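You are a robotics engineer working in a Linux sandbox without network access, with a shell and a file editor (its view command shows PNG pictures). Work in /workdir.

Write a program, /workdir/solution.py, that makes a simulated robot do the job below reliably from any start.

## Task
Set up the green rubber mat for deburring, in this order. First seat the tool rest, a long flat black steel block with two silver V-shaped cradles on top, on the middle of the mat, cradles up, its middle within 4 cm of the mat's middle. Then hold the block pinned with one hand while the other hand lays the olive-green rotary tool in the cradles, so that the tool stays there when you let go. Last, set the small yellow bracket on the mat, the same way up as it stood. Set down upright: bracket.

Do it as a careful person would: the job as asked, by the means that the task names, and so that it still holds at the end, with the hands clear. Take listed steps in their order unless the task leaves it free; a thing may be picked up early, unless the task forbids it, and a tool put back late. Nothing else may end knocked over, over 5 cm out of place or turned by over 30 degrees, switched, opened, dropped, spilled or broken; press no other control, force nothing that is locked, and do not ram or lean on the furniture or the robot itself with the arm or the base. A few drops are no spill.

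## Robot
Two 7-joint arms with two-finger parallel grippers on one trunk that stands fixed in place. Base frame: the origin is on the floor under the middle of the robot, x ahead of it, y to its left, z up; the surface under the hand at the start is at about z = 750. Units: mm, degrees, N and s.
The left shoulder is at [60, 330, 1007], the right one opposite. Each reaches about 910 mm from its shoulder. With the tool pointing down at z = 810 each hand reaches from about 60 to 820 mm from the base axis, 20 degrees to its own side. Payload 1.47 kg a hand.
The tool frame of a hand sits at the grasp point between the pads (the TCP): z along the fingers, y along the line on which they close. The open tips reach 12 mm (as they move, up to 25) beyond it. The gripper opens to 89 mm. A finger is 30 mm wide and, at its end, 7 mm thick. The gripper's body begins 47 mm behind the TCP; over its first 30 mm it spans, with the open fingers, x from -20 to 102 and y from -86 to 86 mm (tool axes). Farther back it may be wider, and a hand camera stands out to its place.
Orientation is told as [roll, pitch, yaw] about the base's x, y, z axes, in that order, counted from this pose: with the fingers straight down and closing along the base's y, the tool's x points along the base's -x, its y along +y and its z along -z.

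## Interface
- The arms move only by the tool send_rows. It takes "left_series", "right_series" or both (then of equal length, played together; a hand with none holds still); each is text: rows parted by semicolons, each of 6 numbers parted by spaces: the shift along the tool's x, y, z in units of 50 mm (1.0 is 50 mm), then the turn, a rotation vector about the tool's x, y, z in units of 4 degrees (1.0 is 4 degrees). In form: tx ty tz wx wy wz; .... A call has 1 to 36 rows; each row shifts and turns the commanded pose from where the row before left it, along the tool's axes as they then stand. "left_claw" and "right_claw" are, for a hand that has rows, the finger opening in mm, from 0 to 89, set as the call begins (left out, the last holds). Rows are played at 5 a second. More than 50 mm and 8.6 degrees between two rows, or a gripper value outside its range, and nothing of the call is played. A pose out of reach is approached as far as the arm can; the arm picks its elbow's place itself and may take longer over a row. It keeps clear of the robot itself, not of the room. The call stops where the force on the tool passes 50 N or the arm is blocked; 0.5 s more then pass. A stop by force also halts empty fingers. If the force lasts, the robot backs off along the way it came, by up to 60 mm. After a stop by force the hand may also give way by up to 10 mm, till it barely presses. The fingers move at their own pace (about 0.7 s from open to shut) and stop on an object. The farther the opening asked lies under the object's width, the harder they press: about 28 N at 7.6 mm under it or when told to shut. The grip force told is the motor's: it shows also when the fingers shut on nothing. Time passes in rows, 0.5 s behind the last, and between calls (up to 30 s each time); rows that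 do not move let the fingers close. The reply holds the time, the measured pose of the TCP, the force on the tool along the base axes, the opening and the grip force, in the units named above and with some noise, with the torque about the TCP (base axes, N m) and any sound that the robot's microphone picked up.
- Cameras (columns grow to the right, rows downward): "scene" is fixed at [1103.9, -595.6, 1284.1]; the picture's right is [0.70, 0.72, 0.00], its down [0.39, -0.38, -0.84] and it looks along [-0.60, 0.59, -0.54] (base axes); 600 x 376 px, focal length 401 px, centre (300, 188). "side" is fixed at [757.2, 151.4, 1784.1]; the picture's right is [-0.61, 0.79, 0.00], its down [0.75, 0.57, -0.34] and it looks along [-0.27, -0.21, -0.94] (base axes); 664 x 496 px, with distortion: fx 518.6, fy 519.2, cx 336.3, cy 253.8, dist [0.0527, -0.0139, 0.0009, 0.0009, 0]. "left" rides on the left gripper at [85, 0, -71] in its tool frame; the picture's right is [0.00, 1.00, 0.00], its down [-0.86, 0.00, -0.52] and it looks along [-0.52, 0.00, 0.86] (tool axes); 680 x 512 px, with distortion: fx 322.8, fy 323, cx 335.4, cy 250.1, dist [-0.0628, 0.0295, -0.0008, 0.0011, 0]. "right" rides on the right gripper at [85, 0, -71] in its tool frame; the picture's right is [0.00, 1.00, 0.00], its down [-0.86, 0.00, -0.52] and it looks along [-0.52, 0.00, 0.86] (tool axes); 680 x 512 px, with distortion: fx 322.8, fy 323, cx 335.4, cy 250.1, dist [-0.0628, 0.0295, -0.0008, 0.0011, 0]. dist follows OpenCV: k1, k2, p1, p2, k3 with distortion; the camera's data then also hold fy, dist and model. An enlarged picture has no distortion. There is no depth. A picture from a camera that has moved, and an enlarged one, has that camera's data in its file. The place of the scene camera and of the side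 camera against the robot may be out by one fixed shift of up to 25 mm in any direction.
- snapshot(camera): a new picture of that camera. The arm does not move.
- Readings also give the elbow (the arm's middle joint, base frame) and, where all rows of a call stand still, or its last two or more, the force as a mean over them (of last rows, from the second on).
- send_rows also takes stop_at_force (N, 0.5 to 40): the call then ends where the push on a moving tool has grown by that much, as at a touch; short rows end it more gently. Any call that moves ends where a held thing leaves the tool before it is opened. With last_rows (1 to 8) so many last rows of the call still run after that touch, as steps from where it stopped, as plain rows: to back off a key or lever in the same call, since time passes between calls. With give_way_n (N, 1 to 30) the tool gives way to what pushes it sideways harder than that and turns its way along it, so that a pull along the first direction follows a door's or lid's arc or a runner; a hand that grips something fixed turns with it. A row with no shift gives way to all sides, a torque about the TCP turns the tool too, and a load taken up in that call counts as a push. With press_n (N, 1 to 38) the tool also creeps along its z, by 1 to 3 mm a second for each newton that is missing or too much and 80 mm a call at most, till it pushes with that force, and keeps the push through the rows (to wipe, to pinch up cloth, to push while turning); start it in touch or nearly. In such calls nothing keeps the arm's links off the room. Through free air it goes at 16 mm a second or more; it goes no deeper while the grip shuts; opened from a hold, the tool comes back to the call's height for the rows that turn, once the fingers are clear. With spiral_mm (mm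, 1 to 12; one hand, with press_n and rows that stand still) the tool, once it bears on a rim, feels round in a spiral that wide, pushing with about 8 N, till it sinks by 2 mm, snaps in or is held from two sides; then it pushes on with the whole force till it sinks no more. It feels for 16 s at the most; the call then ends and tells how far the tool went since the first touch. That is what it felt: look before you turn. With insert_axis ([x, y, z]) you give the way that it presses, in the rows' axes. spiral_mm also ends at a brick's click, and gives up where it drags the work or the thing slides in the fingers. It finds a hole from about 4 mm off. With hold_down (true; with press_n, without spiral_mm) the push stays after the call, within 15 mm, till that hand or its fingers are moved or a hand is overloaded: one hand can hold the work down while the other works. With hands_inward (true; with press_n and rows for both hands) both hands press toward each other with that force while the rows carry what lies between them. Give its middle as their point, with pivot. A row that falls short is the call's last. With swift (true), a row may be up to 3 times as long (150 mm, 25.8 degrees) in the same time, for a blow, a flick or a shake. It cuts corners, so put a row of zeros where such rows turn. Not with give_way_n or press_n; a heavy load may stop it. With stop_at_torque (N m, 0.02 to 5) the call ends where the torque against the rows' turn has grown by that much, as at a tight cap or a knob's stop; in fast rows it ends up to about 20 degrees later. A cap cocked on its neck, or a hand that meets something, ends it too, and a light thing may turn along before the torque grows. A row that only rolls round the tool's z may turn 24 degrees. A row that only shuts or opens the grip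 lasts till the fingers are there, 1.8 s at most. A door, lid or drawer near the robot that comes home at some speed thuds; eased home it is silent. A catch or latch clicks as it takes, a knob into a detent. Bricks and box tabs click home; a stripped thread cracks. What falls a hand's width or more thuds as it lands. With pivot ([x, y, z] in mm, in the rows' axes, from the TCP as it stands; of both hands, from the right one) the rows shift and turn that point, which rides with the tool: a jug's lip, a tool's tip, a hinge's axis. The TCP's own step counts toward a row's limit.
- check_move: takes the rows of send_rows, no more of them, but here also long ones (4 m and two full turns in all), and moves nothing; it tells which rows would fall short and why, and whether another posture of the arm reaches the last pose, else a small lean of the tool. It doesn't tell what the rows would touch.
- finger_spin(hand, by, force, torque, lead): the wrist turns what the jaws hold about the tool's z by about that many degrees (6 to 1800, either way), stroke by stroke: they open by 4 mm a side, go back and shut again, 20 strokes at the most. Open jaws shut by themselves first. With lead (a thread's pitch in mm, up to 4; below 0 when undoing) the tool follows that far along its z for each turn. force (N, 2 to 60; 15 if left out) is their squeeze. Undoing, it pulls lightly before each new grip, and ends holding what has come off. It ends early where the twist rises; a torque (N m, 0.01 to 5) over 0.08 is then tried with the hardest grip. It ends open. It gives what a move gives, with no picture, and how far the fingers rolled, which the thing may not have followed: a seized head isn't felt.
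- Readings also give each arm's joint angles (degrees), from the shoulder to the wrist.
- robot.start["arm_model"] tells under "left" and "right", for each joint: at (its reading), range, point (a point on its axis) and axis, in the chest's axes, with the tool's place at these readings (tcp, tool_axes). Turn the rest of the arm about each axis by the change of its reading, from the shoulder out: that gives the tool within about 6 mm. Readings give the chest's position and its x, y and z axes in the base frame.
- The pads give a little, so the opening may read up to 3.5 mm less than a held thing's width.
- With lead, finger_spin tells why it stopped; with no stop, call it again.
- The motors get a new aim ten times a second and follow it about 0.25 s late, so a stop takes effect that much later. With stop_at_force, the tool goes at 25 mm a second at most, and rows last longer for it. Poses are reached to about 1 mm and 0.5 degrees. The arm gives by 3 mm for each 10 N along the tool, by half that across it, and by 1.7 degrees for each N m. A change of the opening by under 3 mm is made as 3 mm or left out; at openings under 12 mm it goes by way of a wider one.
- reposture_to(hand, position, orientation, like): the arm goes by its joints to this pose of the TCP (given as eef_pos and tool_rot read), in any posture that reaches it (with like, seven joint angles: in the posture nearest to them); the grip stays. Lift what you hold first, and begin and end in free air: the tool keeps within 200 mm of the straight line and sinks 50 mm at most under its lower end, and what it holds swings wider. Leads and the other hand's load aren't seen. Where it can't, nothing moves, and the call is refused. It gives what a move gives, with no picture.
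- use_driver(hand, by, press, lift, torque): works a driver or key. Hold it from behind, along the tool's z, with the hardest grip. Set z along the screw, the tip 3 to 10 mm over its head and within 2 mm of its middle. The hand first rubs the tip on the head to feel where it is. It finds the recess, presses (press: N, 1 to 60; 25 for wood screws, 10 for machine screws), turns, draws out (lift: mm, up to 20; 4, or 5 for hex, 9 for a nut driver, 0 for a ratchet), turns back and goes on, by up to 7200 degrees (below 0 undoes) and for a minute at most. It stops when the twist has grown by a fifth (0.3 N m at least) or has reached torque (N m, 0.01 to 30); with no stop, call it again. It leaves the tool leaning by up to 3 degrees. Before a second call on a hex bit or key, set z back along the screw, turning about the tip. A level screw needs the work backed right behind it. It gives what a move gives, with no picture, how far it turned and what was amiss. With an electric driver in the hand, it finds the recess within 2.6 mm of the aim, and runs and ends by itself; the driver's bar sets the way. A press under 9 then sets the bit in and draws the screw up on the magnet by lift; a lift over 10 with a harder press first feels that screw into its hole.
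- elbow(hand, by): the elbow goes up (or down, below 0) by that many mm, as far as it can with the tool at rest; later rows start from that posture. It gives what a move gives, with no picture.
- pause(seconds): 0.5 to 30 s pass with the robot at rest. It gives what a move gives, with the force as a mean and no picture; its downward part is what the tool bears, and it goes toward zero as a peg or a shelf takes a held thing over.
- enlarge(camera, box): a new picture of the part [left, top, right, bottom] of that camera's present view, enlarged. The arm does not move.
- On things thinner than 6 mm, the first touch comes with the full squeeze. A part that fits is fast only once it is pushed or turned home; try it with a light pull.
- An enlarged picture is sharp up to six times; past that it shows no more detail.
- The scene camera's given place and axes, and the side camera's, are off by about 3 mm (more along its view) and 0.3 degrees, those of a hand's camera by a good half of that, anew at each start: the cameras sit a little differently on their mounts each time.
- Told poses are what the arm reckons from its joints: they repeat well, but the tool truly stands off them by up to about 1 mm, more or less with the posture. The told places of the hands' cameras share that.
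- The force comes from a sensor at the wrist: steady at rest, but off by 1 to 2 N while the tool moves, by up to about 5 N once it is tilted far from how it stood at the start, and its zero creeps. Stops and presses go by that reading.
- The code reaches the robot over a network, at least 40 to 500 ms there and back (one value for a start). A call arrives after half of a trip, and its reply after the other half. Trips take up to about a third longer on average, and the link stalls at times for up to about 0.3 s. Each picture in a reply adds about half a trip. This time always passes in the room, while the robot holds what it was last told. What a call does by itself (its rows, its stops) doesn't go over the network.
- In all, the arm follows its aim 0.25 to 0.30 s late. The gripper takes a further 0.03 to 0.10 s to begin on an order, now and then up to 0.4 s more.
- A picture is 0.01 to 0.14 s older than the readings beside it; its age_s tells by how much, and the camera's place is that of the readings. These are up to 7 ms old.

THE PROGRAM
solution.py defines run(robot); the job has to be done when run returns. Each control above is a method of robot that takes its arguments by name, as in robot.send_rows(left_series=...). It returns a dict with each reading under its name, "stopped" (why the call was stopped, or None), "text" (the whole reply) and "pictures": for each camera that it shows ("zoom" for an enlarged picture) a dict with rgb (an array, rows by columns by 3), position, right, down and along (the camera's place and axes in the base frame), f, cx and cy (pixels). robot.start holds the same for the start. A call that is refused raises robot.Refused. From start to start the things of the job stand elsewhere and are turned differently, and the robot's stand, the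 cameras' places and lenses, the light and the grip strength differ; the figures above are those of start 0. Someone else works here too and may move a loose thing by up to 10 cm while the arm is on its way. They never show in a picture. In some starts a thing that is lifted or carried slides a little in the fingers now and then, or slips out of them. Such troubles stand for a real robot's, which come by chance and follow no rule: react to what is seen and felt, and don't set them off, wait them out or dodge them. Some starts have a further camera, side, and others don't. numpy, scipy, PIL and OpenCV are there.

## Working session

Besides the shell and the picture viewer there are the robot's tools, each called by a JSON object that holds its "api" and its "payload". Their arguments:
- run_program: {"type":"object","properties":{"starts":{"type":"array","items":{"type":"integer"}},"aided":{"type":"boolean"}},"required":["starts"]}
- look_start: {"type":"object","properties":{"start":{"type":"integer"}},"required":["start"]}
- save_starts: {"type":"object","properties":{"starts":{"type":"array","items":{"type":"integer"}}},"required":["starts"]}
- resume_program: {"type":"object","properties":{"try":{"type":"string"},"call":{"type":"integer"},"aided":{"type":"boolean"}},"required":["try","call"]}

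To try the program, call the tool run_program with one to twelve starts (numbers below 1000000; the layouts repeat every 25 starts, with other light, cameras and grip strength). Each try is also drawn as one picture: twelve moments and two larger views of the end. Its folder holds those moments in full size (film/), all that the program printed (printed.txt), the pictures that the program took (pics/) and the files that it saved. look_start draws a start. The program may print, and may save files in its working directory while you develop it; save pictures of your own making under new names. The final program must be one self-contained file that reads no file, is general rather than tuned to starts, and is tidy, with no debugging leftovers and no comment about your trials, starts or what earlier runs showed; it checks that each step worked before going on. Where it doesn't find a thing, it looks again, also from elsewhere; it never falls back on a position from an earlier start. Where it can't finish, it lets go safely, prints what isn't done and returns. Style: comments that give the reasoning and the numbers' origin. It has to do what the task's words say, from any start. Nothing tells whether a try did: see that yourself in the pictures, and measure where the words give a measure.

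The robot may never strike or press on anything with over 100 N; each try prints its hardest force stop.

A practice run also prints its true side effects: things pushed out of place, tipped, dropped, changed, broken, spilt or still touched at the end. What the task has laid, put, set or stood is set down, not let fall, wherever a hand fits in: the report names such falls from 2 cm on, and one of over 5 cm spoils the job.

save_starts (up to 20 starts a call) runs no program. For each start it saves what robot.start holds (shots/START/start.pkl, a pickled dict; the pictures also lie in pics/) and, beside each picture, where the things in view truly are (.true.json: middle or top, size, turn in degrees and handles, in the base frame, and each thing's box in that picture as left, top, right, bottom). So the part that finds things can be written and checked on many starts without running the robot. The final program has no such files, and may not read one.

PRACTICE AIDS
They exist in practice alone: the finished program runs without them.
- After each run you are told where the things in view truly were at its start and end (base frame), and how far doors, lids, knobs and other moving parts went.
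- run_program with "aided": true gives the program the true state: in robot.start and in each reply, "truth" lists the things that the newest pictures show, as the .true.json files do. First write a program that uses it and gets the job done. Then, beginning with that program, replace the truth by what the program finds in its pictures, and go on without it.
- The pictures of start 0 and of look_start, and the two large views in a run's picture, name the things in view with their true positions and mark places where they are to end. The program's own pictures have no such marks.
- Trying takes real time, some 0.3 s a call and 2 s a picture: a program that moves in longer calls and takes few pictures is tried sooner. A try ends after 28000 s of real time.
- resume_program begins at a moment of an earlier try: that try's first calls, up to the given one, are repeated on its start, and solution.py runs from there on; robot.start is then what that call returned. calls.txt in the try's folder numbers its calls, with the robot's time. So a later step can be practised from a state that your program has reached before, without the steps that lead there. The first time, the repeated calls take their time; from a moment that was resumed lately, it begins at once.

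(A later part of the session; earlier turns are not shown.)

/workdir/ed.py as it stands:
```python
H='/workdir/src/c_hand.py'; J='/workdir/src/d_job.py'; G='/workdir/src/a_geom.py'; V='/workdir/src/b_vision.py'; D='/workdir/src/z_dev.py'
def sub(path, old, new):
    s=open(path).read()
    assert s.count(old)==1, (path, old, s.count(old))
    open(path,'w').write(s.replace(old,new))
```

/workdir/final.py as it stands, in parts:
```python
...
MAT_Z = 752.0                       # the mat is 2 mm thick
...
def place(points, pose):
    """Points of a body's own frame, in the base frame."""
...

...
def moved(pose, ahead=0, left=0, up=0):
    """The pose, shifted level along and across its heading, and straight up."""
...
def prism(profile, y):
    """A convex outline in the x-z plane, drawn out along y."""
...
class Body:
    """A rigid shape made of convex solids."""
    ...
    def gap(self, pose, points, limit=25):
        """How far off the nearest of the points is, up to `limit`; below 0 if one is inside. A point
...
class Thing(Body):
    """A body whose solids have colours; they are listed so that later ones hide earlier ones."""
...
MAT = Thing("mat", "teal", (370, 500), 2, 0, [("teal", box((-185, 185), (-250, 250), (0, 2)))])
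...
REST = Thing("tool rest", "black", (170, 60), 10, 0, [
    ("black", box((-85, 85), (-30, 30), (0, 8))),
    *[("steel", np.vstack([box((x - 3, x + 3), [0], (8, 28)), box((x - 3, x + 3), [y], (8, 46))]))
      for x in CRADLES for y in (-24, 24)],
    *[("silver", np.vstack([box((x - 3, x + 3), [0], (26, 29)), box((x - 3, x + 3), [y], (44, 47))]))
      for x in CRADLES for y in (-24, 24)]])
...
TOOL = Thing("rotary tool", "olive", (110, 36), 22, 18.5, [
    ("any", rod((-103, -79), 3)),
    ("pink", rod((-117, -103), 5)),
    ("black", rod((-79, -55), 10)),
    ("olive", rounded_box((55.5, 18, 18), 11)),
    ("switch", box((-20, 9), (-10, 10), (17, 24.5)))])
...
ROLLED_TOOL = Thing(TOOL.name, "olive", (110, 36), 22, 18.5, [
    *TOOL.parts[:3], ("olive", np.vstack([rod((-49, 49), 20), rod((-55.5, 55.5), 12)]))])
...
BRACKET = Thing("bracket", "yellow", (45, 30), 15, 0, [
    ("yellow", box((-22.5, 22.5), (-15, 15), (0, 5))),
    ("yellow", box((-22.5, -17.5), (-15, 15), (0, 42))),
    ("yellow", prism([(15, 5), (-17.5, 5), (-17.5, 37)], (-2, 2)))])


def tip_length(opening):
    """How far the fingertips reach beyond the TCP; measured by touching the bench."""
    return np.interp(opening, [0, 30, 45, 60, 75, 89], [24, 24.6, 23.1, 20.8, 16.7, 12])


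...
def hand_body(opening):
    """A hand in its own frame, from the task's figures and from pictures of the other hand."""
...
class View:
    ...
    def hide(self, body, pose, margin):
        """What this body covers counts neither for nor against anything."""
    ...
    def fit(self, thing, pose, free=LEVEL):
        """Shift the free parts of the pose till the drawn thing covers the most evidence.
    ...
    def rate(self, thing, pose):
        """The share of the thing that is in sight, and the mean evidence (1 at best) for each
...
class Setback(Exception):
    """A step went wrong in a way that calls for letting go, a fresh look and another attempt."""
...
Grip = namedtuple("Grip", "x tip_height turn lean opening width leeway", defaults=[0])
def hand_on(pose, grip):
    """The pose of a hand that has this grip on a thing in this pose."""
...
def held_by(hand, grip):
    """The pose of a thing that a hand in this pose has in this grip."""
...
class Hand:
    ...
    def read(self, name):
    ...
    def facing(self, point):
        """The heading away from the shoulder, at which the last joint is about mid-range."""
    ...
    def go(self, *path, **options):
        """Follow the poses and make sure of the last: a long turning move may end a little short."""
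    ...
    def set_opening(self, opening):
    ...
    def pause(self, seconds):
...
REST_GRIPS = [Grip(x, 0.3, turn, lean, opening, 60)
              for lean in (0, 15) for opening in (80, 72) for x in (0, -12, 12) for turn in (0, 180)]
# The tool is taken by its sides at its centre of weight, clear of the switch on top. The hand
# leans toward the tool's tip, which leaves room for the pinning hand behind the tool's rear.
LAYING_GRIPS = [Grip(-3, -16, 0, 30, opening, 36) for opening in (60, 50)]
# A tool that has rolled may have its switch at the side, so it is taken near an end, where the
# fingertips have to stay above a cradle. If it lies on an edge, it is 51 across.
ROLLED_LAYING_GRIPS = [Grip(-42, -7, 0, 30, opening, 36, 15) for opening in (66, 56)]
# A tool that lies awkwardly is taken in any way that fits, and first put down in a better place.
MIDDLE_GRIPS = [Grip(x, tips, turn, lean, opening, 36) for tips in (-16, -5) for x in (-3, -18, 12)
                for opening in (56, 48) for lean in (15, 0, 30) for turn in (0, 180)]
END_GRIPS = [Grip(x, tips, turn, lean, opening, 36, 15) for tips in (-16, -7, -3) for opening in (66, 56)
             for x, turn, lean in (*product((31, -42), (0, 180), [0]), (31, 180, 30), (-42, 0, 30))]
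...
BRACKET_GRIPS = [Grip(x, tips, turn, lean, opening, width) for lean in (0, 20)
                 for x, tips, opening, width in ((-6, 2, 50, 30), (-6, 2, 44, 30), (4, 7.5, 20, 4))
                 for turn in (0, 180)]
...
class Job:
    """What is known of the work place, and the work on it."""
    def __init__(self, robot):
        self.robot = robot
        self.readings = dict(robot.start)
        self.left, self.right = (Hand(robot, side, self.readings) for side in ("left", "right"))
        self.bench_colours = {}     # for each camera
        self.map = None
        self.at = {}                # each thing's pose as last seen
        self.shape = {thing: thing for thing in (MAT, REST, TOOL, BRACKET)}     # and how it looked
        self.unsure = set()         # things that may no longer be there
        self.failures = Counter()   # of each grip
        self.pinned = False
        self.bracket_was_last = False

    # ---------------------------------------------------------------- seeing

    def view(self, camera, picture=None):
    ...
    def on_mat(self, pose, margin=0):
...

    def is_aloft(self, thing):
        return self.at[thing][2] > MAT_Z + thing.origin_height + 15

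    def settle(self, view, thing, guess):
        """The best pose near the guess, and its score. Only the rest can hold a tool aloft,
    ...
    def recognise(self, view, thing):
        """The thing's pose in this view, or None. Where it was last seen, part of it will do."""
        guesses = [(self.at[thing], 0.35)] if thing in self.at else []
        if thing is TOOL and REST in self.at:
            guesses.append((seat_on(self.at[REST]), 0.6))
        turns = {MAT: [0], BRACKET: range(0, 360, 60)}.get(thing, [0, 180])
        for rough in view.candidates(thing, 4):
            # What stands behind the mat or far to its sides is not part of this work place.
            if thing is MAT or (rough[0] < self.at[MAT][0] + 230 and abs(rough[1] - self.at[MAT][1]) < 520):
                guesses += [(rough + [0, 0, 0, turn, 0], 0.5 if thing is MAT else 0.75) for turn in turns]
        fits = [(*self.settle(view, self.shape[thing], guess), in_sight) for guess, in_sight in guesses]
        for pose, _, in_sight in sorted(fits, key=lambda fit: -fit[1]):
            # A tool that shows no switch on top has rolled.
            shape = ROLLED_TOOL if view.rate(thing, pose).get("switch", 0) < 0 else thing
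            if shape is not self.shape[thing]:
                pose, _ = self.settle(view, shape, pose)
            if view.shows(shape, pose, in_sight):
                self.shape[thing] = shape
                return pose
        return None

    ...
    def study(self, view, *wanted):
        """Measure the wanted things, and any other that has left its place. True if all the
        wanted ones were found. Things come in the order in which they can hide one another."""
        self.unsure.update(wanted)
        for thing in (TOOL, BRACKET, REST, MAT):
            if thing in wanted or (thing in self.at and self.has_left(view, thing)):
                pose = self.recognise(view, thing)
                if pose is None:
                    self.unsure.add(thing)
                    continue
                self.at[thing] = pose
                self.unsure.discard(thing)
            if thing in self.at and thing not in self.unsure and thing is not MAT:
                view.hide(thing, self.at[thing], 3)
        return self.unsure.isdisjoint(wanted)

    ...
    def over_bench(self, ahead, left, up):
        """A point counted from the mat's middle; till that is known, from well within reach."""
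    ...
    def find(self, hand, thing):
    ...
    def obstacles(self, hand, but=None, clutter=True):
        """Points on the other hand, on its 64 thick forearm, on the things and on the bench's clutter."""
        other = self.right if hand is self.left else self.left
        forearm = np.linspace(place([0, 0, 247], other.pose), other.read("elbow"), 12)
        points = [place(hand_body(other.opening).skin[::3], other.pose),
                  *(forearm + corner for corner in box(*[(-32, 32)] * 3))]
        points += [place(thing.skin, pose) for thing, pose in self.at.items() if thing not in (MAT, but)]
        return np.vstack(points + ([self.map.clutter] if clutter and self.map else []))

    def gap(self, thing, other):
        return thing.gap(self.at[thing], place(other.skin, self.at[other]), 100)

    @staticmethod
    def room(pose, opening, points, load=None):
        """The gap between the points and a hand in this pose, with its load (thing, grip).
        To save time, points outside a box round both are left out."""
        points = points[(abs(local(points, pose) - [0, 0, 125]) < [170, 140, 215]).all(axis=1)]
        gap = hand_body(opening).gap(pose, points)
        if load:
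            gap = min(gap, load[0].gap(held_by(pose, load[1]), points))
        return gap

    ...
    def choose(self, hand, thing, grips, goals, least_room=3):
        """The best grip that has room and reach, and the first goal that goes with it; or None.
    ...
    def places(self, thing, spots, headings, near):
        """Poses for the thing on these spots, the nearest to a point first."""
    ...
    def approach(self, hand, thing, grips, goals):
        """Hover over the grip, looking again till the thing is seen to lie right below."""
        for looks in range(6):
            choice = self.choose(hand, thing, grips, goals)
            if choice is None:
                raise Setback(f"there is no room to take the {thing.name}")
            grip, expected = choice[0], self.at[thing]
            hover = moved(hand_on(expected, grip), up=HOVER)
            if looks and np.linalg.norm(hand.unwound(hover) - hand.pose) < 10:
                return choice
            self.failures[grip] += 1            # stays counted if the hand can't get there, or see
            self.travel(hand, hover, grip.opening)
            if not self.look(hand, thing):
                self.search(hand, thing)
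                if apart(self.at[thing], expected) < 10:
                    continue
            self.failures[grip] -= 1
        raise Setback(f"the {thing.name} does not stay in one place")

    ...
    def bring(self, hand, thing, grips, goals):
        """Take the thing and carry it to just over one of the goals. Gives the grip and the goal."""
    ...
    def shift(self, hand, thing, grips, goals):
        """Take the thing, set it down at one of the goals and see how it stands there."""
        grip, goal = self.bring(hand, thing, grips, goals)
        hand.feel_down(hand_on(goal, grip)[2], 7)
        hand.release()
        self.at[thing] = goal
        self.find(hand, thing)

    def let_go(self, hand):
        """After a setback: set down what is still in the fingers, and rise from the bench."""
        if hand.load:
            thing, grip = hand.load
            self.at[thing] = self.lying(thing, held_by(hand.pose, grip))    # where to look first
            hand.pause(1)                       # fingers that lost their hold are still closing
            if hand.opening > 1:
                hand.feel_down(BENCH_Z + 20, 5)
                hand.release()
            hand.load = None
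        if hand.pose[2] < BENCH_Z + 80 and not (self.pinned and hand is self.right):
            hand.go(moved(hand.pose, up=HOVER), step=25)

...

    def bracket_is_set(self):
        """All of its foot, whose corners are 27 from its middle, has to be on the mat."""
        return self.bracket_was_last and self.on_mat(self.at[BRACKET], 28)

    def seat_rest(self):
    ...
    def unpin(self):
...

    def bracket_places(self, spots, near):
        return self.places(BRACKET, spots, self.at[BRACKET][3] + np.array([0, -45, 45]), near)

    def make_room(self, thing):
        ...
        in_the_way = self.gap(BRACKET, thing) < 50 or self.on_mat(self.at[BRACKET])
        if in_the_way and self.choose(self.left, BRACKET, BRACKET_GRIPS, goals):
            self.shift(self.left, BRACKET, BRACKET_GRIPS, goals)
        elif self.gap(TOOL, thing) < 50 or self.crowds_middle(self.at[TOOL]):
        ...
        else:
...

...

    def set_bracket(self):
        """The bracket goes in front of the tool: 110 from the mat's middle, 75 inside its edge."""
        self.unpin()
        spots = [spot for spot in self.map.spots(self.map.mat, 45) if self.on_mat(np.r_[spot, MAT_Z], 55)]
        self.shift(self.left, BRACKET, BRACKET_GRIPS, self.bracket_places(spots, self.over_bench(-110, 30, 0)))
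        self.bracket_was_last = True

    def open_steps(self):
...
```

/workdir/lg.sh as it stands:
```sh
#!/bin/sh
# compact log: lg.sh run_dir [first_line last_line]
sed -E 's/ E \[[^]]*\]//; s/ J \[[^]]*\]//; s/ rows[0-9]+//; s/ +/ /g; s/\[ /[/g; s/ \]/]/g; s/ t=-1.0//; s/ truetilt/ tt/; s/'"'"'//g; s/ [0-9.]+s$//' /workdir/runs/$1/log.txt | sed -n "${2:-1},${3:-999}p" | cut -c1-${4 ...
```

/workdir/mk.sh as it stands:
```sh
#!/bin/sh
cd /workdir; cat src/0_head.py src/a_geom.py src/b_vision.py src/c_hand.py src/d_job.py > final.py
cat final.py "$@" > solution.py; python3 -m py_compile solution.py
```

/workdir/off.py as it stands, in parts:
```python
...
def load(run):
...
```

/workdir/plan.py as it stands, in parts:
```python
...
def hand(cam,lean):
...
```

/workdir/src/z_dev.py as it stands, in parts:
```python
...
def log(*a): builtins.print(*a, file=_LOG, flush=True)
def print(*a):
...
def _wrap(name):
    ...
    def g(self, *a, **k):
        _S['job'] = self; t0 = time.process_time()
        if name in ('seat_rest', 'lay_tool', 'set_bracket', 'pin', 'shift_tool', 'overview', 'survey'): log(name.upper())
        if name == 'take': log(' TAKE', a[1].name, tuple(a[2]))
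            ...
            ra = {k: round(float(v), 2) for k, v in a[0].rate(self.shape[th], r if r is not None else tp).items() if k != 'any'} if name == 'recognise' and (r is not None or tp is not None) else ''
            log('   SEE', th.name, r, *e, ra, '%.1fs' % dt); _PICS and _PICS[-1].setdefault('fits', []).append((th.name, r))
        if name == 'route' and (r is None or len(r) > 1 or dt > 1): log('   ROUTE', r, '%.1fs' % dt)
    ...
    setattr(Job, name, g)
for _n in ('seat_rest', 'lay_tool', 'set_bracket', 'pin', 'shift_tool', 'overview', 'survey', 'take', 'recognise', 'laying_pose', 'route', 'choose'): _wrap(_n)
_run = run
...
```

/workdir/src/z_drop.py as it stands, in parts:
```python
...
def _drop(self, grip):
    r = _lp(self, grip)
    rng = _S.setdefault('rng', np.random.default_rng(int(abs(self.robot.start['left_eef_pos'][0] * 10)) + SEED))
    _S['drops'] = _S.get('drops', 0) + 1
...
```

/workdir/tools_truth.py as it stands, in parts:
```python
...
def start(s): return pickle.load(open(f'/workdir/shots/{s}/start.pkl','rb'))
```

```bash
cd /workdir && cp -r src src_v1 && python3 - <<'E'
from ed import *
sub(G,'''    ("yellow", prism([(15, 5), (-17.5, 5), (-17.5, 37)], (-2, 2)))])
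''','''    ("yellow", prism([(15, 5), (-17.5, 5), (-17.5, 37)], (-2, 2)))])
# How it looks on either side. Here x runs from its sole to its top, so a tilt of 90 stands it up.
# On its back it needs no shape of its own: it looks just as it does standing.
FALLEN_BRACKETS = [Thing(BRACKET.name, "yellow", (42, 45), 15, 0, [
    (colour, solid[:, [2, 0, 1]] * (1, toe, 1) + (-21, 0, 15)) for colour, solid in BRACKET.parts])
    for toe in (1, -1)]
''')
sub(J,'''                 for turn in (0, 180)]


def seat_on''','''                 for turn in (0, 180)]
# By the ends of a leg, which is 42 or 45 long: when it lies on its side, and when it stands.
FALLEN_GRIPS = [Grip(-10, 2, turn, 0, opening, 42, 3) for opening in (64, 56) for turn in (0, 180)]
GAUGING_GRIPS = [Grip(0, 1, turn, 0, opening, 42, 3) for opening in (64, 56) for turn in (90, -90)]
# To stand it up, from its side or its back, the hand swings from a lean of -35 to 55; at both ends
# its body is 20 over the mat. The pads reach 5 past the sole, so that they hold a leg's thin end.
SIDE_RIGHTING_GRIP = Grip(-9, 2, 0, -35, 64, 42, 3)
BACK_RIGHTING_GRIP = Grip(-6, 2, 0, -35, 50, 30)


def seat_on''')
sub(J,'''        self.bracket_was_last = False

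    # ---------------------------------------------------------------- seeing''','''        self.bracket_was_last = False
        self.bracket_is_on = "foot"     # or "back"; None after a slip, till the fingers have told

    # ---------------------------------------------------------------- seeing''')
sub(J,'''        guesses = [(self.at[thing], 0.35)] if thing in self.at else []
        if thing is TOOL and REST in self.at:
            guesses.append((seat_on(self.at[REST]), 0.6))
        turns = {MAT: [0], BRACKET: range(0, 360, 60)}.get(thing, [0, 180])
''','''        turns = {MAT: [0], BRACKET: range(0, 360, 60)}.get(thing, [0, 180])
        shapes, guesses = [BRACKET, *FALLEN_BRACKETS] if thing is BRACKET else [self.shape[thing]], []
        if thing in self.at:
            guesses += [(self.at[thing] + [0, 0, 0, turn, 0], 0.35) for turn in (turns if thing is BRACKET else [0])]
        if thing is TOOL and REST in self.at:
            guesses.append((seat_on(self.at[REST]), 0.6))
''')
sub(J,'''        fits = [(*self.settle(view, self.shape[thing], guess), in_sight) for guess, in_sight in guesses]
        for pose, _, in_sight in sorted(fits, key=lambda fit: -fit[1]):
            # A tool that shows no switch on top has rolled.
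            shape = ROLLED_TOOL if view.rate(thing, pose).get("switch", 0) < 0 else thing
            if shape is not self.shape[thing]:
                pose, _ = self.settle(view, shape, pose)
''','''        fits = [(shape, *self.settle(view, shape, guess), in_sight) for shape in shapes for guess, in_sight in guesses]
        # Another shape has to score a tenth more; a standing and a fallen bracket differ by twice that.
        fits.sort(key=lambda fit: -fit[2] * (1.1 if fit[0] is self.shape[thing] else 1))
        for shape, pose, _, in_sight in fits:
            if thing is TOOL:       # one that shows no switch on top has rolled
                shape = ROLLED_TOOL if view.rate(TOOL, pose)["switch"] < 0 else TOOL
                if shape is not self.shape[TOOL]:
                    pose, _ = self.settle(view, shape, pose)
''')
sub(J,'''                view.hide(thing, self.at[thing], 3)''','''                view.hide(self.body(thing), self.at[thing], 3)''')
sub(J,'''    def is_aloft(self, thing):''','''    def body(self, thing):
        """What the thing takes up as it lies; a tool that has rolled still has its switch."""
        return self.shape[thing] if thing is BRACKET else thing

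    def is_aloft(self, thing):''')
sub(J,'''        points += [place(thing.skin, pose) for thing''','''        points += [place(self.body(thing).skin, pose) for thing''')
sub(J,'''        return thing.gap(self.at[thing], place(other.skin, self.at[other]), 100)

    @staticmethod
    def room(pose, opening, points, load=None):''','''        return self.body(thing).gap(self.at[thing], place(other.skin, self.at[other]), 100)

    def room(self, pose, opening, points, load=None):''')
sub(J,'''min(gap, load[0].gap(held_by(pose, load[1]), points))''','''min(gap, self.body(load[0]).gap(held_by(pose, load[1]), points))''')
sub(J,'''        for looks in range(6):
            choice''','''        body = self.body(thing)
        for looks in range(6):
            if self.body(thing) is not body:
                raise Setback(f"the {thing.name} does not lie as it seemed to")
            choice''')
sub(J,'''        """Take the thing, set it down at one of the goals and see how it stands there."""
        grip, goal = self.bring(hand, thing, grips, goals)
''','''        """Take the thing, set it down at one of the goals and see how it stands there.
        Gives how wide it was between the fingers."""
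        grip, goal = self.bring(hand, thing, grips, goals)
        width = hand.read("grip_width")
''')
sub(J,'''        self.at[thing] = goal
        self.find(hand, thing)
''','''        self.at[thing] = goal
        self.find(hand, thing)
        return width
''')
sub(J,'''            hand.pause(1)                       # fingers that lost''','''            if thing is BRACKET:
                self.bracket_is_on = None
            hand.pause(1)                       # fingers that lost''')
sub(J,'''    def bracket_is_set(self):
        """All of its foot, whose corners are 27 from its middle, has to be on the mat."""
        return self.bracket_was_last and self.on_mat(self.at[BRACKET], 28)
''','''    def bracket_stands(self):
        return self.shape[BRACKET] is BRACKET and self.bracket_is_on == "foot"

    def bracket_is_set(self):
        """All of its foot, whose corners are 27 from its middle, has to be on the mat."""
        return self.bracket_was_last and self.bracket_stands() and self.on_mat(self.at[BRACKET], 28)
''')
sub(J,'''    def bracket_places(self, spots, near):''','''    def bracket_grips(self):
        return BRACKET_GRIPS if self.shape[BRACKET] is BRACKET else FALLEN_GRIPS

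    def bracket_places(self, spots, near):''')
sub(J,'''        if in_the_way and self.choose(self.left, BRACKET, BRACKET_GRIPS, goals):
            self.shift(self.left, BRACKET, BRACKET_GRIPS, goals)''','''        if in_the_way and self.choose(self.left, BRACKET, self.bracket_grips(), goals):
            self.shift(self.left, BRACKET, self.bracket_grips(), goals)''')
sub(J,'''    def set_bracket(self):
        """The bracket goes in front of the tool: 110 from the mat's middle, 75 inside its edge."""
        self.unpin()
        spots = [spot for spot in self.map.spots(self.map.mat, 45) if self.on_mat(np.r_[spot, MAT_Z], 55)]
        self.shift(self.left, BRACKET, BRACKET_GRIPS, self.bracket_places(spots, self.over_bench(-110, 30, 0)))
        self.bracket_was_last = True
''','''    def right_bracket(self, spots):
        """Do the next part of getting a bracket that has slipped onto its foot: stand it up, or
        measure which leg it is on. Where the hand can't do that, it first brings the bracket to
        the mat's front left corner, turned so that the hand can lean out past the mat's edge."""
        left, corner = self.left, self.over_bench(-130, 180, 0)
        fallen = self.shape[BRACKET] is not BRACKET
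        if fallen or self.bracket_is_on == "back":
            grips = [SIDE_RIGHTING_GRIP if fallen else BACK_RIGHTING_GRIP]
            # Tilted by 90, its origin is half its height (42) over the mat.
            goals = [goal + [0, 0, 21, 0, 90] for goal in self.places(BRACKET, spots, [left.facing(corner)], corner)]
        else:
            grips, goals = GAUGING_GRIPS, self.bracket_places(spots, corner)
        if not (self.on_mat(self.at[BRACKET], 28) and self.choose(left, BRACKET, grips, goals, least_room=7)):
            self.shift(left, BRACKET, self.bracket_grips(), self.places(BRACKET, spots, [75], corner))
            return
        self.bracket_is_on = None
        length = self.shift(left, BRACKET, grips, goals)
        if grips is GAUGING_GRIPS:
            self.bracket_is_on = "foot" if length > 43.5 else "back"    # between the legs' 45 and 42

    def set_bracket(self):
        """The bracket goes in front of the tool: 110 from the mat's middle, 75 inside its edge."""
        self.unpin()
        spots = [spot for spot in self.map.spots(self.map.mat, 45) if self.on_mat(np.r_[spot, MAT_Z], 55)]
        if self.bracket_stands():
            self.shift(self.left, BRACKET, BRACKET_GRIPS, self.bracket_places(spots, self.over_bench(-110, 30, 0)))
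        else:
            self.right_bracket(spots)
        self.bracket_was_last = True
''')
E
cat > /tmp/chk.py <<'E'
import sys; sys.path.insert(0,'/workdir')
from final import *
np.set_printoptions(suppress=True,precision=1)
back=Thing("b","yellow",(42,30),15,0,[(c,s[:,[2,1,0]]+(-21,0,22.5)) for c,s in BRACKET.parts])
for shape,g in ((FALLEN_BRACKETS[0],SIDE_RIGHTING_GRIP),(back,BACK_RIGHTING_GRIP)):
    a=hand_on(np.array([0,0,0,75,0.]),g); b=hand_on(np.array([0,0,21,-25,90.]),g)
    print('pick',a,'put',b)
    for p,o in ((a,g.opening),(a,g.width),(b,g.width),(b,g.width+31)):
        print([round(place(s,p)[:,2].min(),1) for s in hand_body(o).solids], 'thing-to-body gap', Body(hand_body(o).solids[2:]).gap(p,place(shape.skin,held_by(p,g))).round(1))
    print('swing',[(round(place(shape.skin,held_by(p,g))[:,2].min()),round(place(hand_body(g.width).skin,p)[:,2].min())) for p in np.linspace(moved(a,up=16),moved(b,up=16),9)])
    st=held_by(b,g); print('rise',[Body(hand_body(g.width+31).solids).gap(moved(b,up=u),place(shape.skin,st)).round(1) for u in (0,10,20,40,58)])
E
sh mk.sh; python3 /tmp/chk.py; awk 'length>118' final.py; cp good_v1.py solution.py
```

```text
pick [ -0.1  -0.4  30.1  75.  -35. ] put [-27.2  12.7  20.6 -25.   55. ]
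[np.float64(5.0), np.float64(5.0), np.float64(36.5), np.float64(36.5), np.float64(52.6), np.float64(112.8), np.float64(22.2), np.float64(134.1)] thing-to-body gap 14.9
[np.float64(2.0), np.float64(2.0), np.float64(33.5), np.float64(33.5), np.float64(52.6), np.float64(112.8), np.float64(22.2), np.float64(134.1)] thing-to-body gap 4.3
[np.float64(-5.5), np.float64(-5.5), np.float64(18.0), np.float64(18.0), np.float64(25.9), np.float64(20.6), np.float64(87.1), np.float64(76.7)] thing-to-body gap 4.3
[np.float64(-2.0), np.float64(-2.0), np.float64(21.5), np.float64(21.5), np.float64(25.9), np.float64(20.6), np.float64(87.1), np.float64(76.7)] thing-to-body gap 19.6
swing [(16, 18), (11, 17), (8, 17), (6, 19), (6, 16), (7, 13), (9, 11), (12, 10), (16, 10)]
rise [np.float64(14.0), np.float64(14.0), np.float64(14.0), np.float64(14.0), np.float64(19.8)]
pick [  0.7   2.5  31.   75.  -35. ] put [-28.1  13.1  23.6 -25.   55. ]
[np.float64(3.9), np.float64(3.9), np.float64(35.4), np.float64(35.4), np.float64(53.6), np.float64(113.8), np.float64(23.2), np.float64(135.1)] thing-to-body gap 22.0
[np.float64(2.0), np.float64(2.0), np.float64(33.5), np.float64(33.5), np.float64(53.6), np.float64(113.8), np.float64(23.2), np.float64(135.1)] thing-to-body gap 15.9
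[np.float64(-3.2), np.float64(-3.2), np.float64(20.3), np.float64(20.3), np.float64(28.9), np.float64(23.6), np.float64(90.1), np.float64(79.7)] thing-to-body gap 15.9
[np.float64(-0.9), np.float64(-0.9), np.float64(22.6), np.float64(22.6), np.float64(28.9), np.float64(23.6), np.float64(90.1), np.float64(79.7)] thing-to-body gap 25.0
swing [(16, 18), (11, 17), (7, 18), (5, 19), (5, 16), (6, 14), (8, 12), (11, 12), (16, 13)]
rise [np.float64(15.5), np.float64(15.5), np.float64(15.5), np.float64(20.3), np.float64(25.0)]
        fits = [(shape, *self.settle(view, shape, guess), in_sight) for shape in shapes for guess, in_sight in guesses]
```

```bash
cd /workdir && python3 - <<'E'
from ed import *
sub(J,'''        fits = [(shape, *self.settle(view, shape, guess), in_sight) for shape in shapes for guess, in_sight in guesses]
''','''        fits = [(shape, *self.settle(view, shape, guess), in_sight)
                for shape in shapes for guess, in_sight in guesses]
''')
sub(D,"""log('   SEE', th.name, r, *e, ra,""","""log('   SEE', th.name, *(['fallen' if self.shape[th] is not th else 'stands', self.bracket_is_on, 'truez', tp is not None and tp[2] + 21] if th is BRACKET else []), r, *e, ra,""")
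sub(D,"""if name in ('seat_rest', 'lay_tool',""","""if name in ('right_bracket', 'seat_rest', 'lay_tool',""")
sub(D,"""for _n in ('seat_rest',""","""for _n in ('right_bracket', 'seat_rest',""")
E
cat > src/z_tip.py <<'E'
# dev: tip the bracket over, and leave it somewhere along its way
_sb = Job.set_bracket
def _tip(self):
    rng = _S.setdefault('rng', np.random.default_rng(int(abs(self.robot.start['left_eef_pos'][0] * 10)) + SEED))
    if _S.get('tipped'): return _sb(self)
    self.unpin(); left = self.left
    first = self.at[BRACKET].copy()
    mode = rng.choice(['back', 'side', 'side'])
    grips = [g for g in BRACKET_GRIPS if g.turn == 0 and g.lean == 0 and g.width == 30] if mode == 'back' else [g for g in GAUGING_GRIPS if g.turn == (90 if rng.random() < .5 else -90)] or GAUGING_GRIPS
    c = self.over_bench(-130, 170, 0)
    if not self.choose(left, BRACKET, grips, [np.r_[c[:2], MAT_Z, -20 - grips[0].turn, 0]]):
        self.shift(left, BRACKET, BRACKET_GRIPS, [np.r_[c[:2], MAT_Z, h, 0] for h in (0, -45, 45)])
    grips = [g for g in grips if g.turn == grips[0].turn]
    grip, goal = self.bring(left, BRACKET, grips, [np.r_[c[:2], MAT_Z, -20 - grips[0].turn, 0]])
    _S['tipped'] = 1; log('TIP', mode, grip)
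    pose = left.pose; pose[4] = 64
    left.go(pose); left.go(moved(pose, up=-10)); left.set_opening(grip.width + 6); left.set_opening(80); left.load = None
    left.go(moved(left.pose, up=60))
    self.find(left, BRACKET)
    if rng.random() < 0.8:
        end = self.over_bench(-110, 30, 0)
        spot = end[:2] + rng.uniform(0, 0.9) * (first[:2] - end[:2])
        spots = list(self.map.spots(self.map.mat | self.map.bench, 30))
        h = rng.uniform(-180, 180)
        self.shift(left, BRACKET, self.bracket_grips(), self.places(BRACKET, spots, [h], spot))
    log('TIPPED', self.at[BRACKET])
    self.shape[BRACKET] = BRACKET; self.bracket_is_on = None; self.unsure.add(BRACKET)
    self.at[BRACKET] = self.at[BRACKET] + np.r_[rng.uniform(-25, 25, 2), 0, rng.uniform(0, 360), 0]
    left.set_opening(0); left.go(np.r_[left.pose[:4], 0])
    raise Setback('test tip ' + mode)
Job.set_bracket = _tip
SEED = 0
E
sh mk.sh src/z_dev.py src/z_tip.py; awk 'length>118' final.py
```

```text
(no output)
```

{"api": "run_program", "payload": {"starts": [1,6,16,20], "aided": true}}

```text
start 1: the program ran to its end; ended at 4197 s after 1935 calls; force stops 0; side effects: none; picture: runs/026_start1/film.png
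truly, at the start (base frame, mm): iron rest middle [316.0, -132.0, 774.0], turned 171.0 degrees; green craft mat middle [595.0, -78.0, 751.0], turned -90.0 degrees; rotary tool middle [358.0, 40.0, 769.0], turned -90.0 degrees; iron rest top [316.0, -132.0, 778.0], turned 171.0 degrees; rough bracket middle [488.0, 231.0, 771.0], turned 175.0 degrees; rotary tool power switch middle [364.0, 40.0, 793.0], turned to -7.0 degrees (shut -7.0, open 7.0); grinding stone middle [264.0, 40.0, 767.0], turned to 0.0 degrees (shut 0.0, open 360.0); filament tube middle [606.0, -494.0, 1097.0]; computer mouse middle [415.0, -428.0, 765.0], turned -96.0 degrees; feeder tube middle [755.0, -435.0, 1129.0]; laptop lid middle [440.0, 520.0, 774.0], turned to -0.0 degrees (shut 0.0, open 115.0); laptop middle [440.0, 520.0, 758.0], turned -90.0 degrees; usb stick middle [650.0, 480.0, 803.0], turned -90.0 degrees
truly, at the end (base frame, mm): iron rest middle [598.0, -81.0, 776.0], turned -158.0 degrees; green craft mat middle [596.0, -78.0, 751.0], turned -90.0 degrees; rotary tool middle [591.0, -63.0, 812.0], turned -158.0 degrees; iron rest top [598.0, -81.0, 780.0], turned -158.0 degrees; rough bracket middle [461.0, 111.0, 773.0], turned 150.0 degrees; grinding stone middle [556.0, 25.0, 810.0], turned to 0.0 degrees (shut 0.0, open 360.0); rotary tool power switch middle [593.0, -68.0, 835.0], turned to -7.0 degrees (shut -7.0, open 7.0); laptop lid middle [440.0, 520.0, 774.0], turned to -0.0 degrees (shut 0.0, open 115.0); laptop middle [440.0, 520.0, 758.0], turned -90.0 degrees; usb stick middle [650.0, 480.0, 803.0], turned -90.0 degrees; usb hub middle [650.0, 480.0, 765.0], turned -90.0 degrees
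truly, parts that move: rotary tool power switch turns from -7 (shut) to 7 (open) degrees: -7 at the start, -7 to -7 on the way, -7 at the end; grinding stone turns from 0 (shut) to 360 (open) degrees: 0 at the start, 0 to 0 on the way, 0 at the end; laptop lid turns from 0 (shut) to 115 (open) degrees: -0 at the start, -0 to -0 on the way, -0 at the end; desk printer print head slides from 0 (shut) to 140 (open) mm: 0 at the start, 0 to 0 on the way, 0 at the end; green organiser box left clip turns from 0 (shut) to 80 (open) degrees: 0 at the start, 0 to 0 on the way, 0 at the end; green organiser box right clip turns from 0 (shut) to 80 (open) degrees: 0 at the start, 0 to 0 on the way, 0 at the end; blue spring clamp jaw turns from 0 (shut) to 38 (open) degrees: -0 at the start, -0 to -0 on the way, -0 at the end; green organiser box lid turns from 0 (shut) to 110 (open) degrees: -0 at the start, -0 to -0 on the way, -0 at the end
Setback: test tip back
Setback: the tool rest does not stay in one place
Setback: the tool rest is not to be seen
Setback: the tool rest does not stay in one place
Setback: the tool rest is not to be seen
Setback: the tool rest does not stay in one place
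Setback: the tool rest is not to be seen
Setback: the tool rest does not stay in one place
Setback: the tool rest is not to be seen
EXCEPTION 
                     ^^^^^^^^^^^^^^^^^^^^^^^^^^^^^^^^^^^^^
RuntimeError: too many rounds

start 6: the program ran to its end; ended at 561 s after 328 calls; force stops 0; side effects: none; picture: runs/026_start6/film.png
truly, at the start (base frame, mm): iron rest middle [335.0, -210.0, 774.0], turned -18.0 degrees; green craft mat middle [595.0, -128.0, 751.0], turned -90.0 degrees; rotary tool middle [358.0, -10.0, 769.0], turned -90.0 degrees; iron rest top [335.0, -210.0, 778.0], turned -18.0 degrees; rough bracket middle [551.0, 219.0, 771.0], turned -1.0 degrees; filament tube middle [606.0, -544.0, 1097.0]; feeder tube middle [755.0, -485.0, 1129.0]; rotary tool power switch middle [364.0, -10.0, 793.0], turned to -7.0 degrees (shut -7.0, open 7.0); computer mouse middle [415.0, -478.0, 765.0], turned -96.0 degrees; grinding stone middle [264.0, -10.0, 767.0], turned to 0.0 degrees (shut 0.0, open 360.0); orange test lead middle [794.0, -410.0, 753.0]; desk printer print head middle [587.0, -704.0, 924.0], slid to 0.0 (shut 0.0, open 140.0); desk printer gantry middle [641.0, -704.0, 896.0], slid to -0.0 (shut 0.0, open 240.0); laptop lid middle [440.0, 470.0, 774.0], turned to -0.0 degrees (shut 0.0, open 115.0); usb stick middle [650.0, 430.0, 803.0], turned -90.0 degrees; green organiser box right clip middle [941.0, -265.0, 831.0], turned to 0.0 degrees (shut 0.0, open 80.0)
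truly, at the end (base frame, mm): iron rest middle [499.0, -90.0, 776.0], turned -158.0 degrees; green craft mat middle [596.0, -128.0, 751.0], turned -90.0 degrees; rotary tool middle [455.0, -86.0, 801.0], turned 174.0 degrees; iron rest top [499.0, -90.0, 780.0], turned -158.0 degrees; rough bracket middle [460.0, 160.0, 771.0], turned 146.0 degrees; grinding stone middle [463.0, -5.0, 849.0], turned to 1106671.4 degrees (shut 0.0, open 360.0); computer mouse middle [415.0, -478.0, 765.0], turned -96.0 degrees; filament tube middle [606.0, -544.0, 1097.0]; rotary tool power switch middle [454.0, -103.0, 818.0], turned to 7.0 degrees (shut -7.0, open 7.0); laptop lid middle [440.0, 470.0, 774.0], turned to -0.0 degrees (shut 0.0, open 115.0); laptop middle [440.0, 470.0, 758.0], turned -90.0 degrees; feeder tube middle [755.0, -485.0, 1129.0]; usb stick middle [650.0, 430.0, 803.0], turned -90.0 degrees; desk printer print head middle [587.0, -704.0, 924.0], slid to 0.0 (shut 0.0, open 140.0); usb hub middle [650.0, 430.0, 765.0], turned -90.0 degrees
truly, parts that move: rotary tool power switch turns from -7 (shut) to 7 (open) degrees: -7 at the start, -7 to 7 on the way, 7 at the end; grinding stone turns from 0 (shut) to 360 (open) degrees: 0 at the start, 0 to 1.10667e+06 on the way, 1.10667e+06 at the end; desk printer print head slides from 0 (shut) to 140 (open) mm: 0 at the start, 0 to 0 on the way, 0 at the end; desk printer gantry slides from 0 (shut) to 240 (open) mm: -0 at the start, -0 to -0 on the way, -0 at the end; laptop lid turns from 0 (shut) to 115 (open) degrees: -0 at the start, -0 to -0 on the way, -0 at the end; green organiser box right clip turns from 0 (shut) to 80 (open) degrees: 0 at the start, 0 to 0 on the way, 0 at the end; green organiser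 box left clip turns from 0 (shut) to 80 (open) degrees: 0 at the start, 0 to 0 on the way, 0 at the end; blue spring clamp jaw turns from 0 (shut) to 38 (open) degrees: -0 at the start, -0 to -0 on the way, -0 at the end
Setback: stopped in row 11 (left hand): the held thing left the tool; 
Setback: the tool rest is not to be seen
Setback: the rotary tool does not stay in one place
Setback: the left hand fell short of its aim
Setback: the tool rest is not to be seen
Setback: there is no room to take the rotary tool
EXCEPTION 
                     ^^^^^^^^^^^^^^^^^^^^^^^^^^^^^^^^^^^^^
RuntimeError: too many rounds

start 16: the program ran to its end; ended at 3527 s after 1647 calls; force stops 0; side effects: none; picture: runs/026_start16/film.png
truly, at the start (base frame, mm): iron rest middle [331.0, -170.0, 774.0], turned -30.0 degrees; green craft mat middle [595.0, -78.0, 751.0], turned -90.0 degrees; rotary tool middle [358.0, 40.0, 769.0], turned -90.0 degrees; iron rest top [331.0, -170.0, 778.0], turned -30.0 degrees; rough bracket middle [523.0, 244.0, 771.0], turned 47.0 degrees; rotary tool power switch middle [364.0, 40.0, 793.0], turned to -7.0 degrees (shut -7.0, open 7.0); filament tube middle [606.0, -494.0, 1097.0]; grinding stone middle [264.0, 40.0, 767.0], turned to 0.0 degrees (shut 0.0, open 360.0); computer mouse middle [415.0, -428.0, 765.0], turned -96.0 degrees; feeder tube middle [755.0, -435.0, 1129.0]; laptop lid middle [440.0, 520.0, 774.0], turned to -0.0 degrees (shut 0.0, open 115.0); laptop middle [440.0, 520.0, 758.0], turned -90.0 degrees; usb stick middle [650.0, 480.0, 803.0], turned -90.0 degrees
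truly, at the end (base frame, mm): iron rest middle [598.0, -82.0, 776.0], turned -158.0 degrees; green craft mat middle [596.0, -78.0, 751.0], turned -90.0 degrees; rotary tool middle [591.0, -64.0, 812.0], turned -158.0 degrees; iron rest top [598.0, -82.0, 780.0], turned -158.0 degrees; rough bracket middle [466.0, 108.0, 773.0], turned 61.0 degrees; grinding stone middle [555.0, 23.0, 810.0], turned to 0.0 degrees (shut 0.0, open 360.0); laptop lid middle [440.0, 520.0, 774.0], turned to -0.0 degrees (shut 0.0, open 115.0); laptop middle [440.0, 520.0, 758.0], turned -90.0 degrees; usb stick middle [650.0, 480.0, 803.0], turned -90.0 degrees; rotary tool power switch middle [593.0, -69.0, 835.0], turned to -7.0 degrees (shut -7.0, open 7.0); usb hub middle [650.0, 480.0, 765.0], turned -90.0 degrees
truly, parts that move: rotary tool power switch turns from -7 (shut) to 7 (open) degrees: -7 at the start, -7 to -7 on the way, -7 at the end; grinding stone turns from 0 (shut) to 360 (open) degrees: 0 at the start, 0 to 0 on the way, 0 at the end; laptop lid turns from 0 (shut) to 115 (open) degrees: -0 at the start, -0 to -0 on the way, -0 at the end; desk printer print head slides from 0 (shut) to 140 (open) mm: 0 at the start, 0 to 0 on the way, 0 at the end; green organiser box left clip turns from 0 (shut) to 80 (open) degrees: 0 at the start, 0 to 0 on the way, 0 at the end; green organiser box right clip turns from 0 (shut) to 80 (open) degrees: 0 at the start, 0 to 0 on the way, 0 at the end; blue spring clamp jaw turns from 0 (shut) to 38 (open) degrees: -0 at the start, -0 to -0 on the way, -0 at the end; grey spring clamp jaw turns from 0 (shut) to 38 (open) degrees: -0 at the start, -0 to -0 on the way, -0 at the end
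Setback: test tip side
Setback: the tool rest does not stay in one place
Setback: the right hand fell short of its aim
EXCEPTION 
                     ^^^^^^^^^^^^^^^^^^^^^^^^^^^^^^^^^^^^^
RuntimeError: too many rounds

start 20: the program ran to its end; ended at 225 s after 120 calls; force stops 0; side effects: none; picture: runs/026_start20/film.png
truly, at the start (base frame, mm): iron rest middle [479.0, -124.0, 774.0], turned -3.0 degrees; green craft mat middle [745.0, -78.0, 751.0], turned -90.0 degrees; rotary tool middle [508.0, 40.0, 769.0], turned -90.0 degrees; iron rest top [479.0, -124.0, 778.0], turned -3.0 degrees; rough bracket middle [530.0, 185.0, 771.0], turned -175.0 degrees; rotary tool power switch middle [514.0, 40.0, 793.0], turned to -7.0 degrees (shut -7.0, open 7.0); filament tube middle [756.0, -494.0, 1097.0]; computer mouse middle [565.0, -428.0, 765.0], turned -96.0 degrees; grinding stone middle [414.0, 40.0, 767.0], turned to 0.0 degrees (shut 0.0, open 360.0); feeder tube middle [905.0, -435.0, 1129.0]; desk printer print head middle [737.0, -654.0, 924.0], slid to 0.0 (shut 0.0, open 140.0); laptop lid middle [590.0, 520.0, 774.0], turned to -0.0 degrees (shut 0.0, open 115.0); laptop middle [590.0, 520.0, 758.0], turned -90.0 degrees; desk printer gantry middle [791.0, -654.0, 896.0], slid to -0.0 (shut 0.0, open 240.0); belt tension knob middle [505.0, -687.0, 800.0], turned to 0.0 degrees (shut 0.0, open 360.0); usb stick middle [800.0, 480.0, 803.0], turned -90.0 degrees
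truly, at the end (base frame, mm): iron rest middle [726.0, -89.0, 776.0], turned -158.0 degrees; green craft mat middle [746.0, -78.0, 751.0], turned -90.0 degrees; rotary tool middle [718.0, -70.0, 812.0], turned -158.0 degrees; iron rest top [726.0, -89.0, 780.0], turned -158.0 degrees; rough bracket middle [621.0, 99.0, 773.0], turned 70.0 degrees; grinding stone middle [683.0, 17.0, 810.0], turned to -0.0 degrees (shut 0.0, open 360.0); rotary tool power switch middle [721.0, -76.0, 835.0], turned to -7.0 degrees (shut -7.0, open 7.0); computer mouse middle [565.0, -428.0, 765.0], turned -96.0 degrees; filament tube middle [756.0, -494.0, 1097.0]
truly, parts that move: rotary tool power switch turns from -7 (shut) to 7 (open) degrees: -7 at the start, -7 to -7 on the way, -7 at the end; grinding stone turns from 0 (shut) to 360 (open) degrees: 0 at the start, 0 to 0 on the way, -0 at the end; desk printer print head slides from 0 (shut) to 140 (open) mm: 0 at the start, 0 to 0 on the way, 0 at the end; laptop lid turns from 0 (shut) to 115 (open) degrees: -0 at the start, -0 to -0 on the way, -0 at the end; desk printer gantry slides from 0 (shut) to 240 (open) mm: -0 at the start, -0 to -0 on the way, -0 at the end; belt tension knob turns from 0 (shut) to 360 (open) degrees: 0 at the start, 0 to 0 on the way, 0 at the end; green organiser box left clip turns from 0 (shut) to 80 (open) degrees: 0 at the start, 0 to 0 on the way, 0 at the end; blue spring clamp jaw turns from 0 (shut) to 38 (open) degrees: -0 at the start, -0 to -0 on the way, -0 at the end
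Setback: test tip side
```

```bash
cd /workdir && n=$(grep -n "^TIP " runs/026_start1/log.txt | head -1 | cut -d: -f1); sh lg.sh 026_start1 $n $((n+75)) 175
```

```text
TIP back Grip(x=-6, tip_height=2, turn=0, lean=0, opening=50, width=30, leeway=0)
 #69 L t=131.0 [462. 93.7 794.5] [0.3 63.8 159.8] F [-0.3 0.8 0.7] w 30.0 21.0 
 #70 L t=132.0 [461.9 93.5 784.5] [-0.9 64. 159.3] F [-0.3 0.6 0.7] w 30.0 20.8 
 #71 L t=133.3 [462. 93.6 784.6] [-1. 64. 159.3] F [-0.3 0.7 0.9] w 36.5 0.1 
 #72 L t=134.8 [462. 93.6 784.6] [-1. 64. 159.3] F [-0.4 0.7 1.] w 80.4 0.1 
 #73 L t=136.0 [461.6 93.2 844.7] [0.4 64.3 159.5] F [-0.6 0.6 0.8] w 80.4 0.1 
 #74 pic14 left
 SEE bracket stands foot truez 774.0 [456.6 93.7 752. 161.9 0.] err [-0.6 -0.4 -1. 37.9] tt 90.0 {in sight: 1.0, yellow: 0.92, ring: 1.0}
TIPPED [456.6 93.7 752. 161.9 0.]
 #75 L t=139.3 [462.1 93.6 844.4] [0.4 64.3 159.5] F [-0.5 0.7 0.9] w 0.0 17.4 
 #76 L t=142.2 [461.4 93.1 844.2] [0. 0.1 159.3] F [0.3 -0.4 0.] w 0.0 17.6 
PRINT Setback: test tip back
 #77 pic15 left
 SEE bracket stands None truez 774.0 [455.2 93.6 752. 523.4 0.] err [0.1 0.9 -1. 39.4] tt 90.0 {in sight: 0.99, yellow: 0.85, ring: 1.0}
SET_BRACKET
RIGHT_BRACKET
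 #78 L t=146.7 [455.5 94.6 834.4] [0.2 0.1 73.2] F [0.1 -0.3 0.6] w 64.0 0.1 
 #79 pic16 left
 SEE bracket stands None truez 774.0 [456. 93.8 752. 163.8 0.] err [-0.2 0.1 -1. 39.8] tt 90.0 {in sight: 1.0, yellow: 0.89, ring: 1.0}
 TAKE bracket (0, 1, 90, 0, 64, 42, 3)
 #80 L t=149.1 [456.5 93.5 834.8] [0.2 0.1 73.9] F [-0.1 -0.5 0.4] w 64.0 0.1 
 #81 L t=153.0 [457.1 94.6 776.6] [-0.3 -0.2 74.] F [-0.3 -0.3 0.3] w 64.0 0.2 
 #82 L t=155.8 [456.4 93.6 776.6] [-0.4 -0.3 74.] F [0.1 -0.4 0.5] w 42.0 20.1 
 #83 L t=157.0 [457.1 93.5 792.] [0.3 0.1 74.] F [0. -0.2 0.5] w 42.0 20.9 
 #84 L t=158.1 [479.9 100. 793.5] [0.2 -0.3 73.4] F [-0.3 -0.6 0.2] w 42.0 20.9 
 #85 L t=159.9 [478.9 99.7 776.6] [-0.3 -0.3 73.5] F [-0.6 -0.2 1.5] w 42.0 20.8 TOUCH
 #86 L t=161.1 [479.5 100.4 776.4] [-0.3 -0.3 73.5] F [-0.1 -0.3 0.6] w 46.0 0.1 
 #87 L t=162.6 [479.5 100.4 776.4] [-0.3 -0.3 73.5] F [-0.2 -0.2 0.5] w 69.9 0.0 
 #88 L t=164.0 [479.9 99.9 834.5] [0. -0.4 73.6] F [-0.4 -0.4 0.3] w 69.9 0.0 
 #89 pic17 left
 SEE bracket stands None truez 774.0 [479.4 98.7 752. 523.7 0.] err [-0.4 -0.2 -1. 45.7] tt 90.0 {in sight: 1.0, yellow: 0.88, ring: 1.0}
SET_BRACKET
RIGHT_BRACKET
 CHOOSE None
 #90 L t=168.6 [484.4 97.4 836.7] [0.4 -0.3 163.8] F [-0.2 -0.7 0.3] w 50.0 0.1 
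 #91 pic18 left
 SEE bracket stands back truez 774.0 [478.8 98.5 752. 522.9 0.] err [-0.3 0.4 -1. 44.9] tt 90.0 {in sight: 1.0, yellow: 0.84, ring: 1.0}
 TAKE bracket (-6, 2, 180, 0, 50, 30, 0)
 #92 L t=170.8 [485.8 96.8 836.6] [-0.3 0.4 162.8] F [-0.3 -0.2 0.4] w 50.0 0.1 
 #93 L t=174.0 [485.3 96.9 778.2] [0.2 0.2 162.9] F [-0.3 -0.3 0.4] w 50.0 0.0 
 #94 L t=175.4 [485.2 96.9 778.3] [0.2 0.2 162.9] F [-0.5 -0.3 0.5] w 30.0 21.1 
 #95 L t=176.6 [484.8 96.9 794.9] [-0.2 0.3 162.9] F [-0.4 0. 0.1] w 30.0 21.4 
 #96 L t=179.9 [478.4 94.4 794.7] [0. 0.4 75.] F [-0.3 -0.1 0.3] w 30.0 20.8 
 #97 L t=181.7 [478.3 93.5 778.1] [-0.1 0.2 75.] F [-0.6 -0.1 1.4] w 30.0 20.2 TOUCH
 #98 L t=182.9 [479.1 94.2 778.3] [-0.1 0.2 75.] F [-0.3 -0.2 0.4] w 34.4 0.1 
 #99 L t=184.3 [479.1 94.1 778.3] [-0.1 0.2 75.] F [-0.2 -0.2 0.5] w 58.3 0.0 
 #100 L t=185.8 [477.8 94. 836.5] [0.2 0. 75.] F [0.1 0. 0.3] w 58.3 0.1 
 #101 pic19 left
 SEE bracket stands back truez 774.0 [481.6 100.9 752. 74.1 0.] err [-0.2 -1.8 -1. -49.9] tt 90.0 {in sight: 1.0, yellow: 0.88, ring: 0.98}
SET_BRACKET
RIGHT_BRACKET
 #102 L t=193.2 [482.4 103.5 840.4] [-0.3 -35.1 -105.6] F [-0.1 -0.5 0.6] w 50.4 0.0 
 #103 pic20 left
 SEE rotary tool [737.5 -614.7 768.5 356.2 0.] err [555.4 -70.9 -43.5 64.2] tt 1.0 {in sight: 1.0, pink: -1.0, black: 0.98, olive: 0.41, switch: 0.23, ring: 0.68}
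 SEE bracket stands None truez 774.0 [480.3 98.2 752. 434.7 0.] err [-1.7 0.8 -1. -49.3] tt 90.0 {in sight: 1.0, yellow: 0.93, ring: 0.98}
 SEE tool rest [244. 5.9 750. 269.2 0.] err [-213.2 -295.7 -2. -22.8] tt 0.0 {in sight: 0.95, black: 0.99, steel: 1.0, silver: 0.99, ring: 0.59}
 TAKE bracket (-6, 2, 0, -35, 50, 30, 0)
 #104 L t=197.2 [481.6 101. 841.2] [0.3 -35.2 -105.6] F [0. -0.6 0.2] w 50.4 0.0 
 #105 L t=200.3 [481.3 100.2 783.3] [-0.3 -35.1 -105.8] F [0.2 -0.3 0.9] w 50.4 0.0 
 #106 L t=201.7 [481.3 100.2 783.5] [-0.2 -35.1 -105.8] F [0.3 -0.3 0.8] w 30.0 20.9 
 #107 L t=203.2 [481.3 100.5 798.8] [0.2 -35.2 -105.6] F [0.1 -0.2 0.8] w 30.0 20.9 
 #108 L t=209.4 [452.5 115.1 792.1] [-0.5 54.8 150.1] F [-0.7 0.8 1.1] w 30.0 20.9 
 #109 L t=211.1 [453.6 115.9 778.5] [0.1 55. 150.5] F [-0.4 0.6 0.9] w 30.0 21.1 TOUCH
 #110 L t=212.3 [452.6 115. 778.4] [0.1 55. 150.5] F [-0.6 0.6 0.7] w 34.4 0.1 
 #111 L t=213.6 [452.7 115. 778.4] [0.1 55. 150.5] F [-0.6 0.7 0.7] w 58.3 0.2 
 #112 L t=215.0 [453.2 115.3 836.2] [0.1 55. 150.5] F [-0.6 0.6 0.8] w 58.3 0.1 
 #113 pic21 left
 SEE bracket stands None truez 773.0 [462.7 111.2 752. 509.8 0.] err [-1.4 -1. 0. -0.2] tt 0.0 {in sight: 1.0, yellow: 0.96, ring: 0.98}
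SEAT_REST
 #114 L t=219.8 [390.5 250.9 1029.8] [-0.1 -0.2 150.4] F [-0.3 -0.1 0.2] w 58.3 0.1 
 #115 R t=223.2 [244.4 5. 829.7] [0. 0.1 89.4] F [0. -0.4 0.5] w 79.6 0.1 
 #116 pic22 right
 SEE tool rest None {in sight: 0.0, black: 0.0, steel: 0.0, silver: 0.0, ring: 0.0}
 #117 R t=229.4 [235.2 -9.9 919.2] [0.1 25.2 -118.8] F [0. -0.3 -0.2] w 88.7 0.1 
 #118 pic23 right
 SEE tool rest None {in sight: 0.0, black: -0.55, steel: 0.0, silver: 0.0, ring: 1.0}
```

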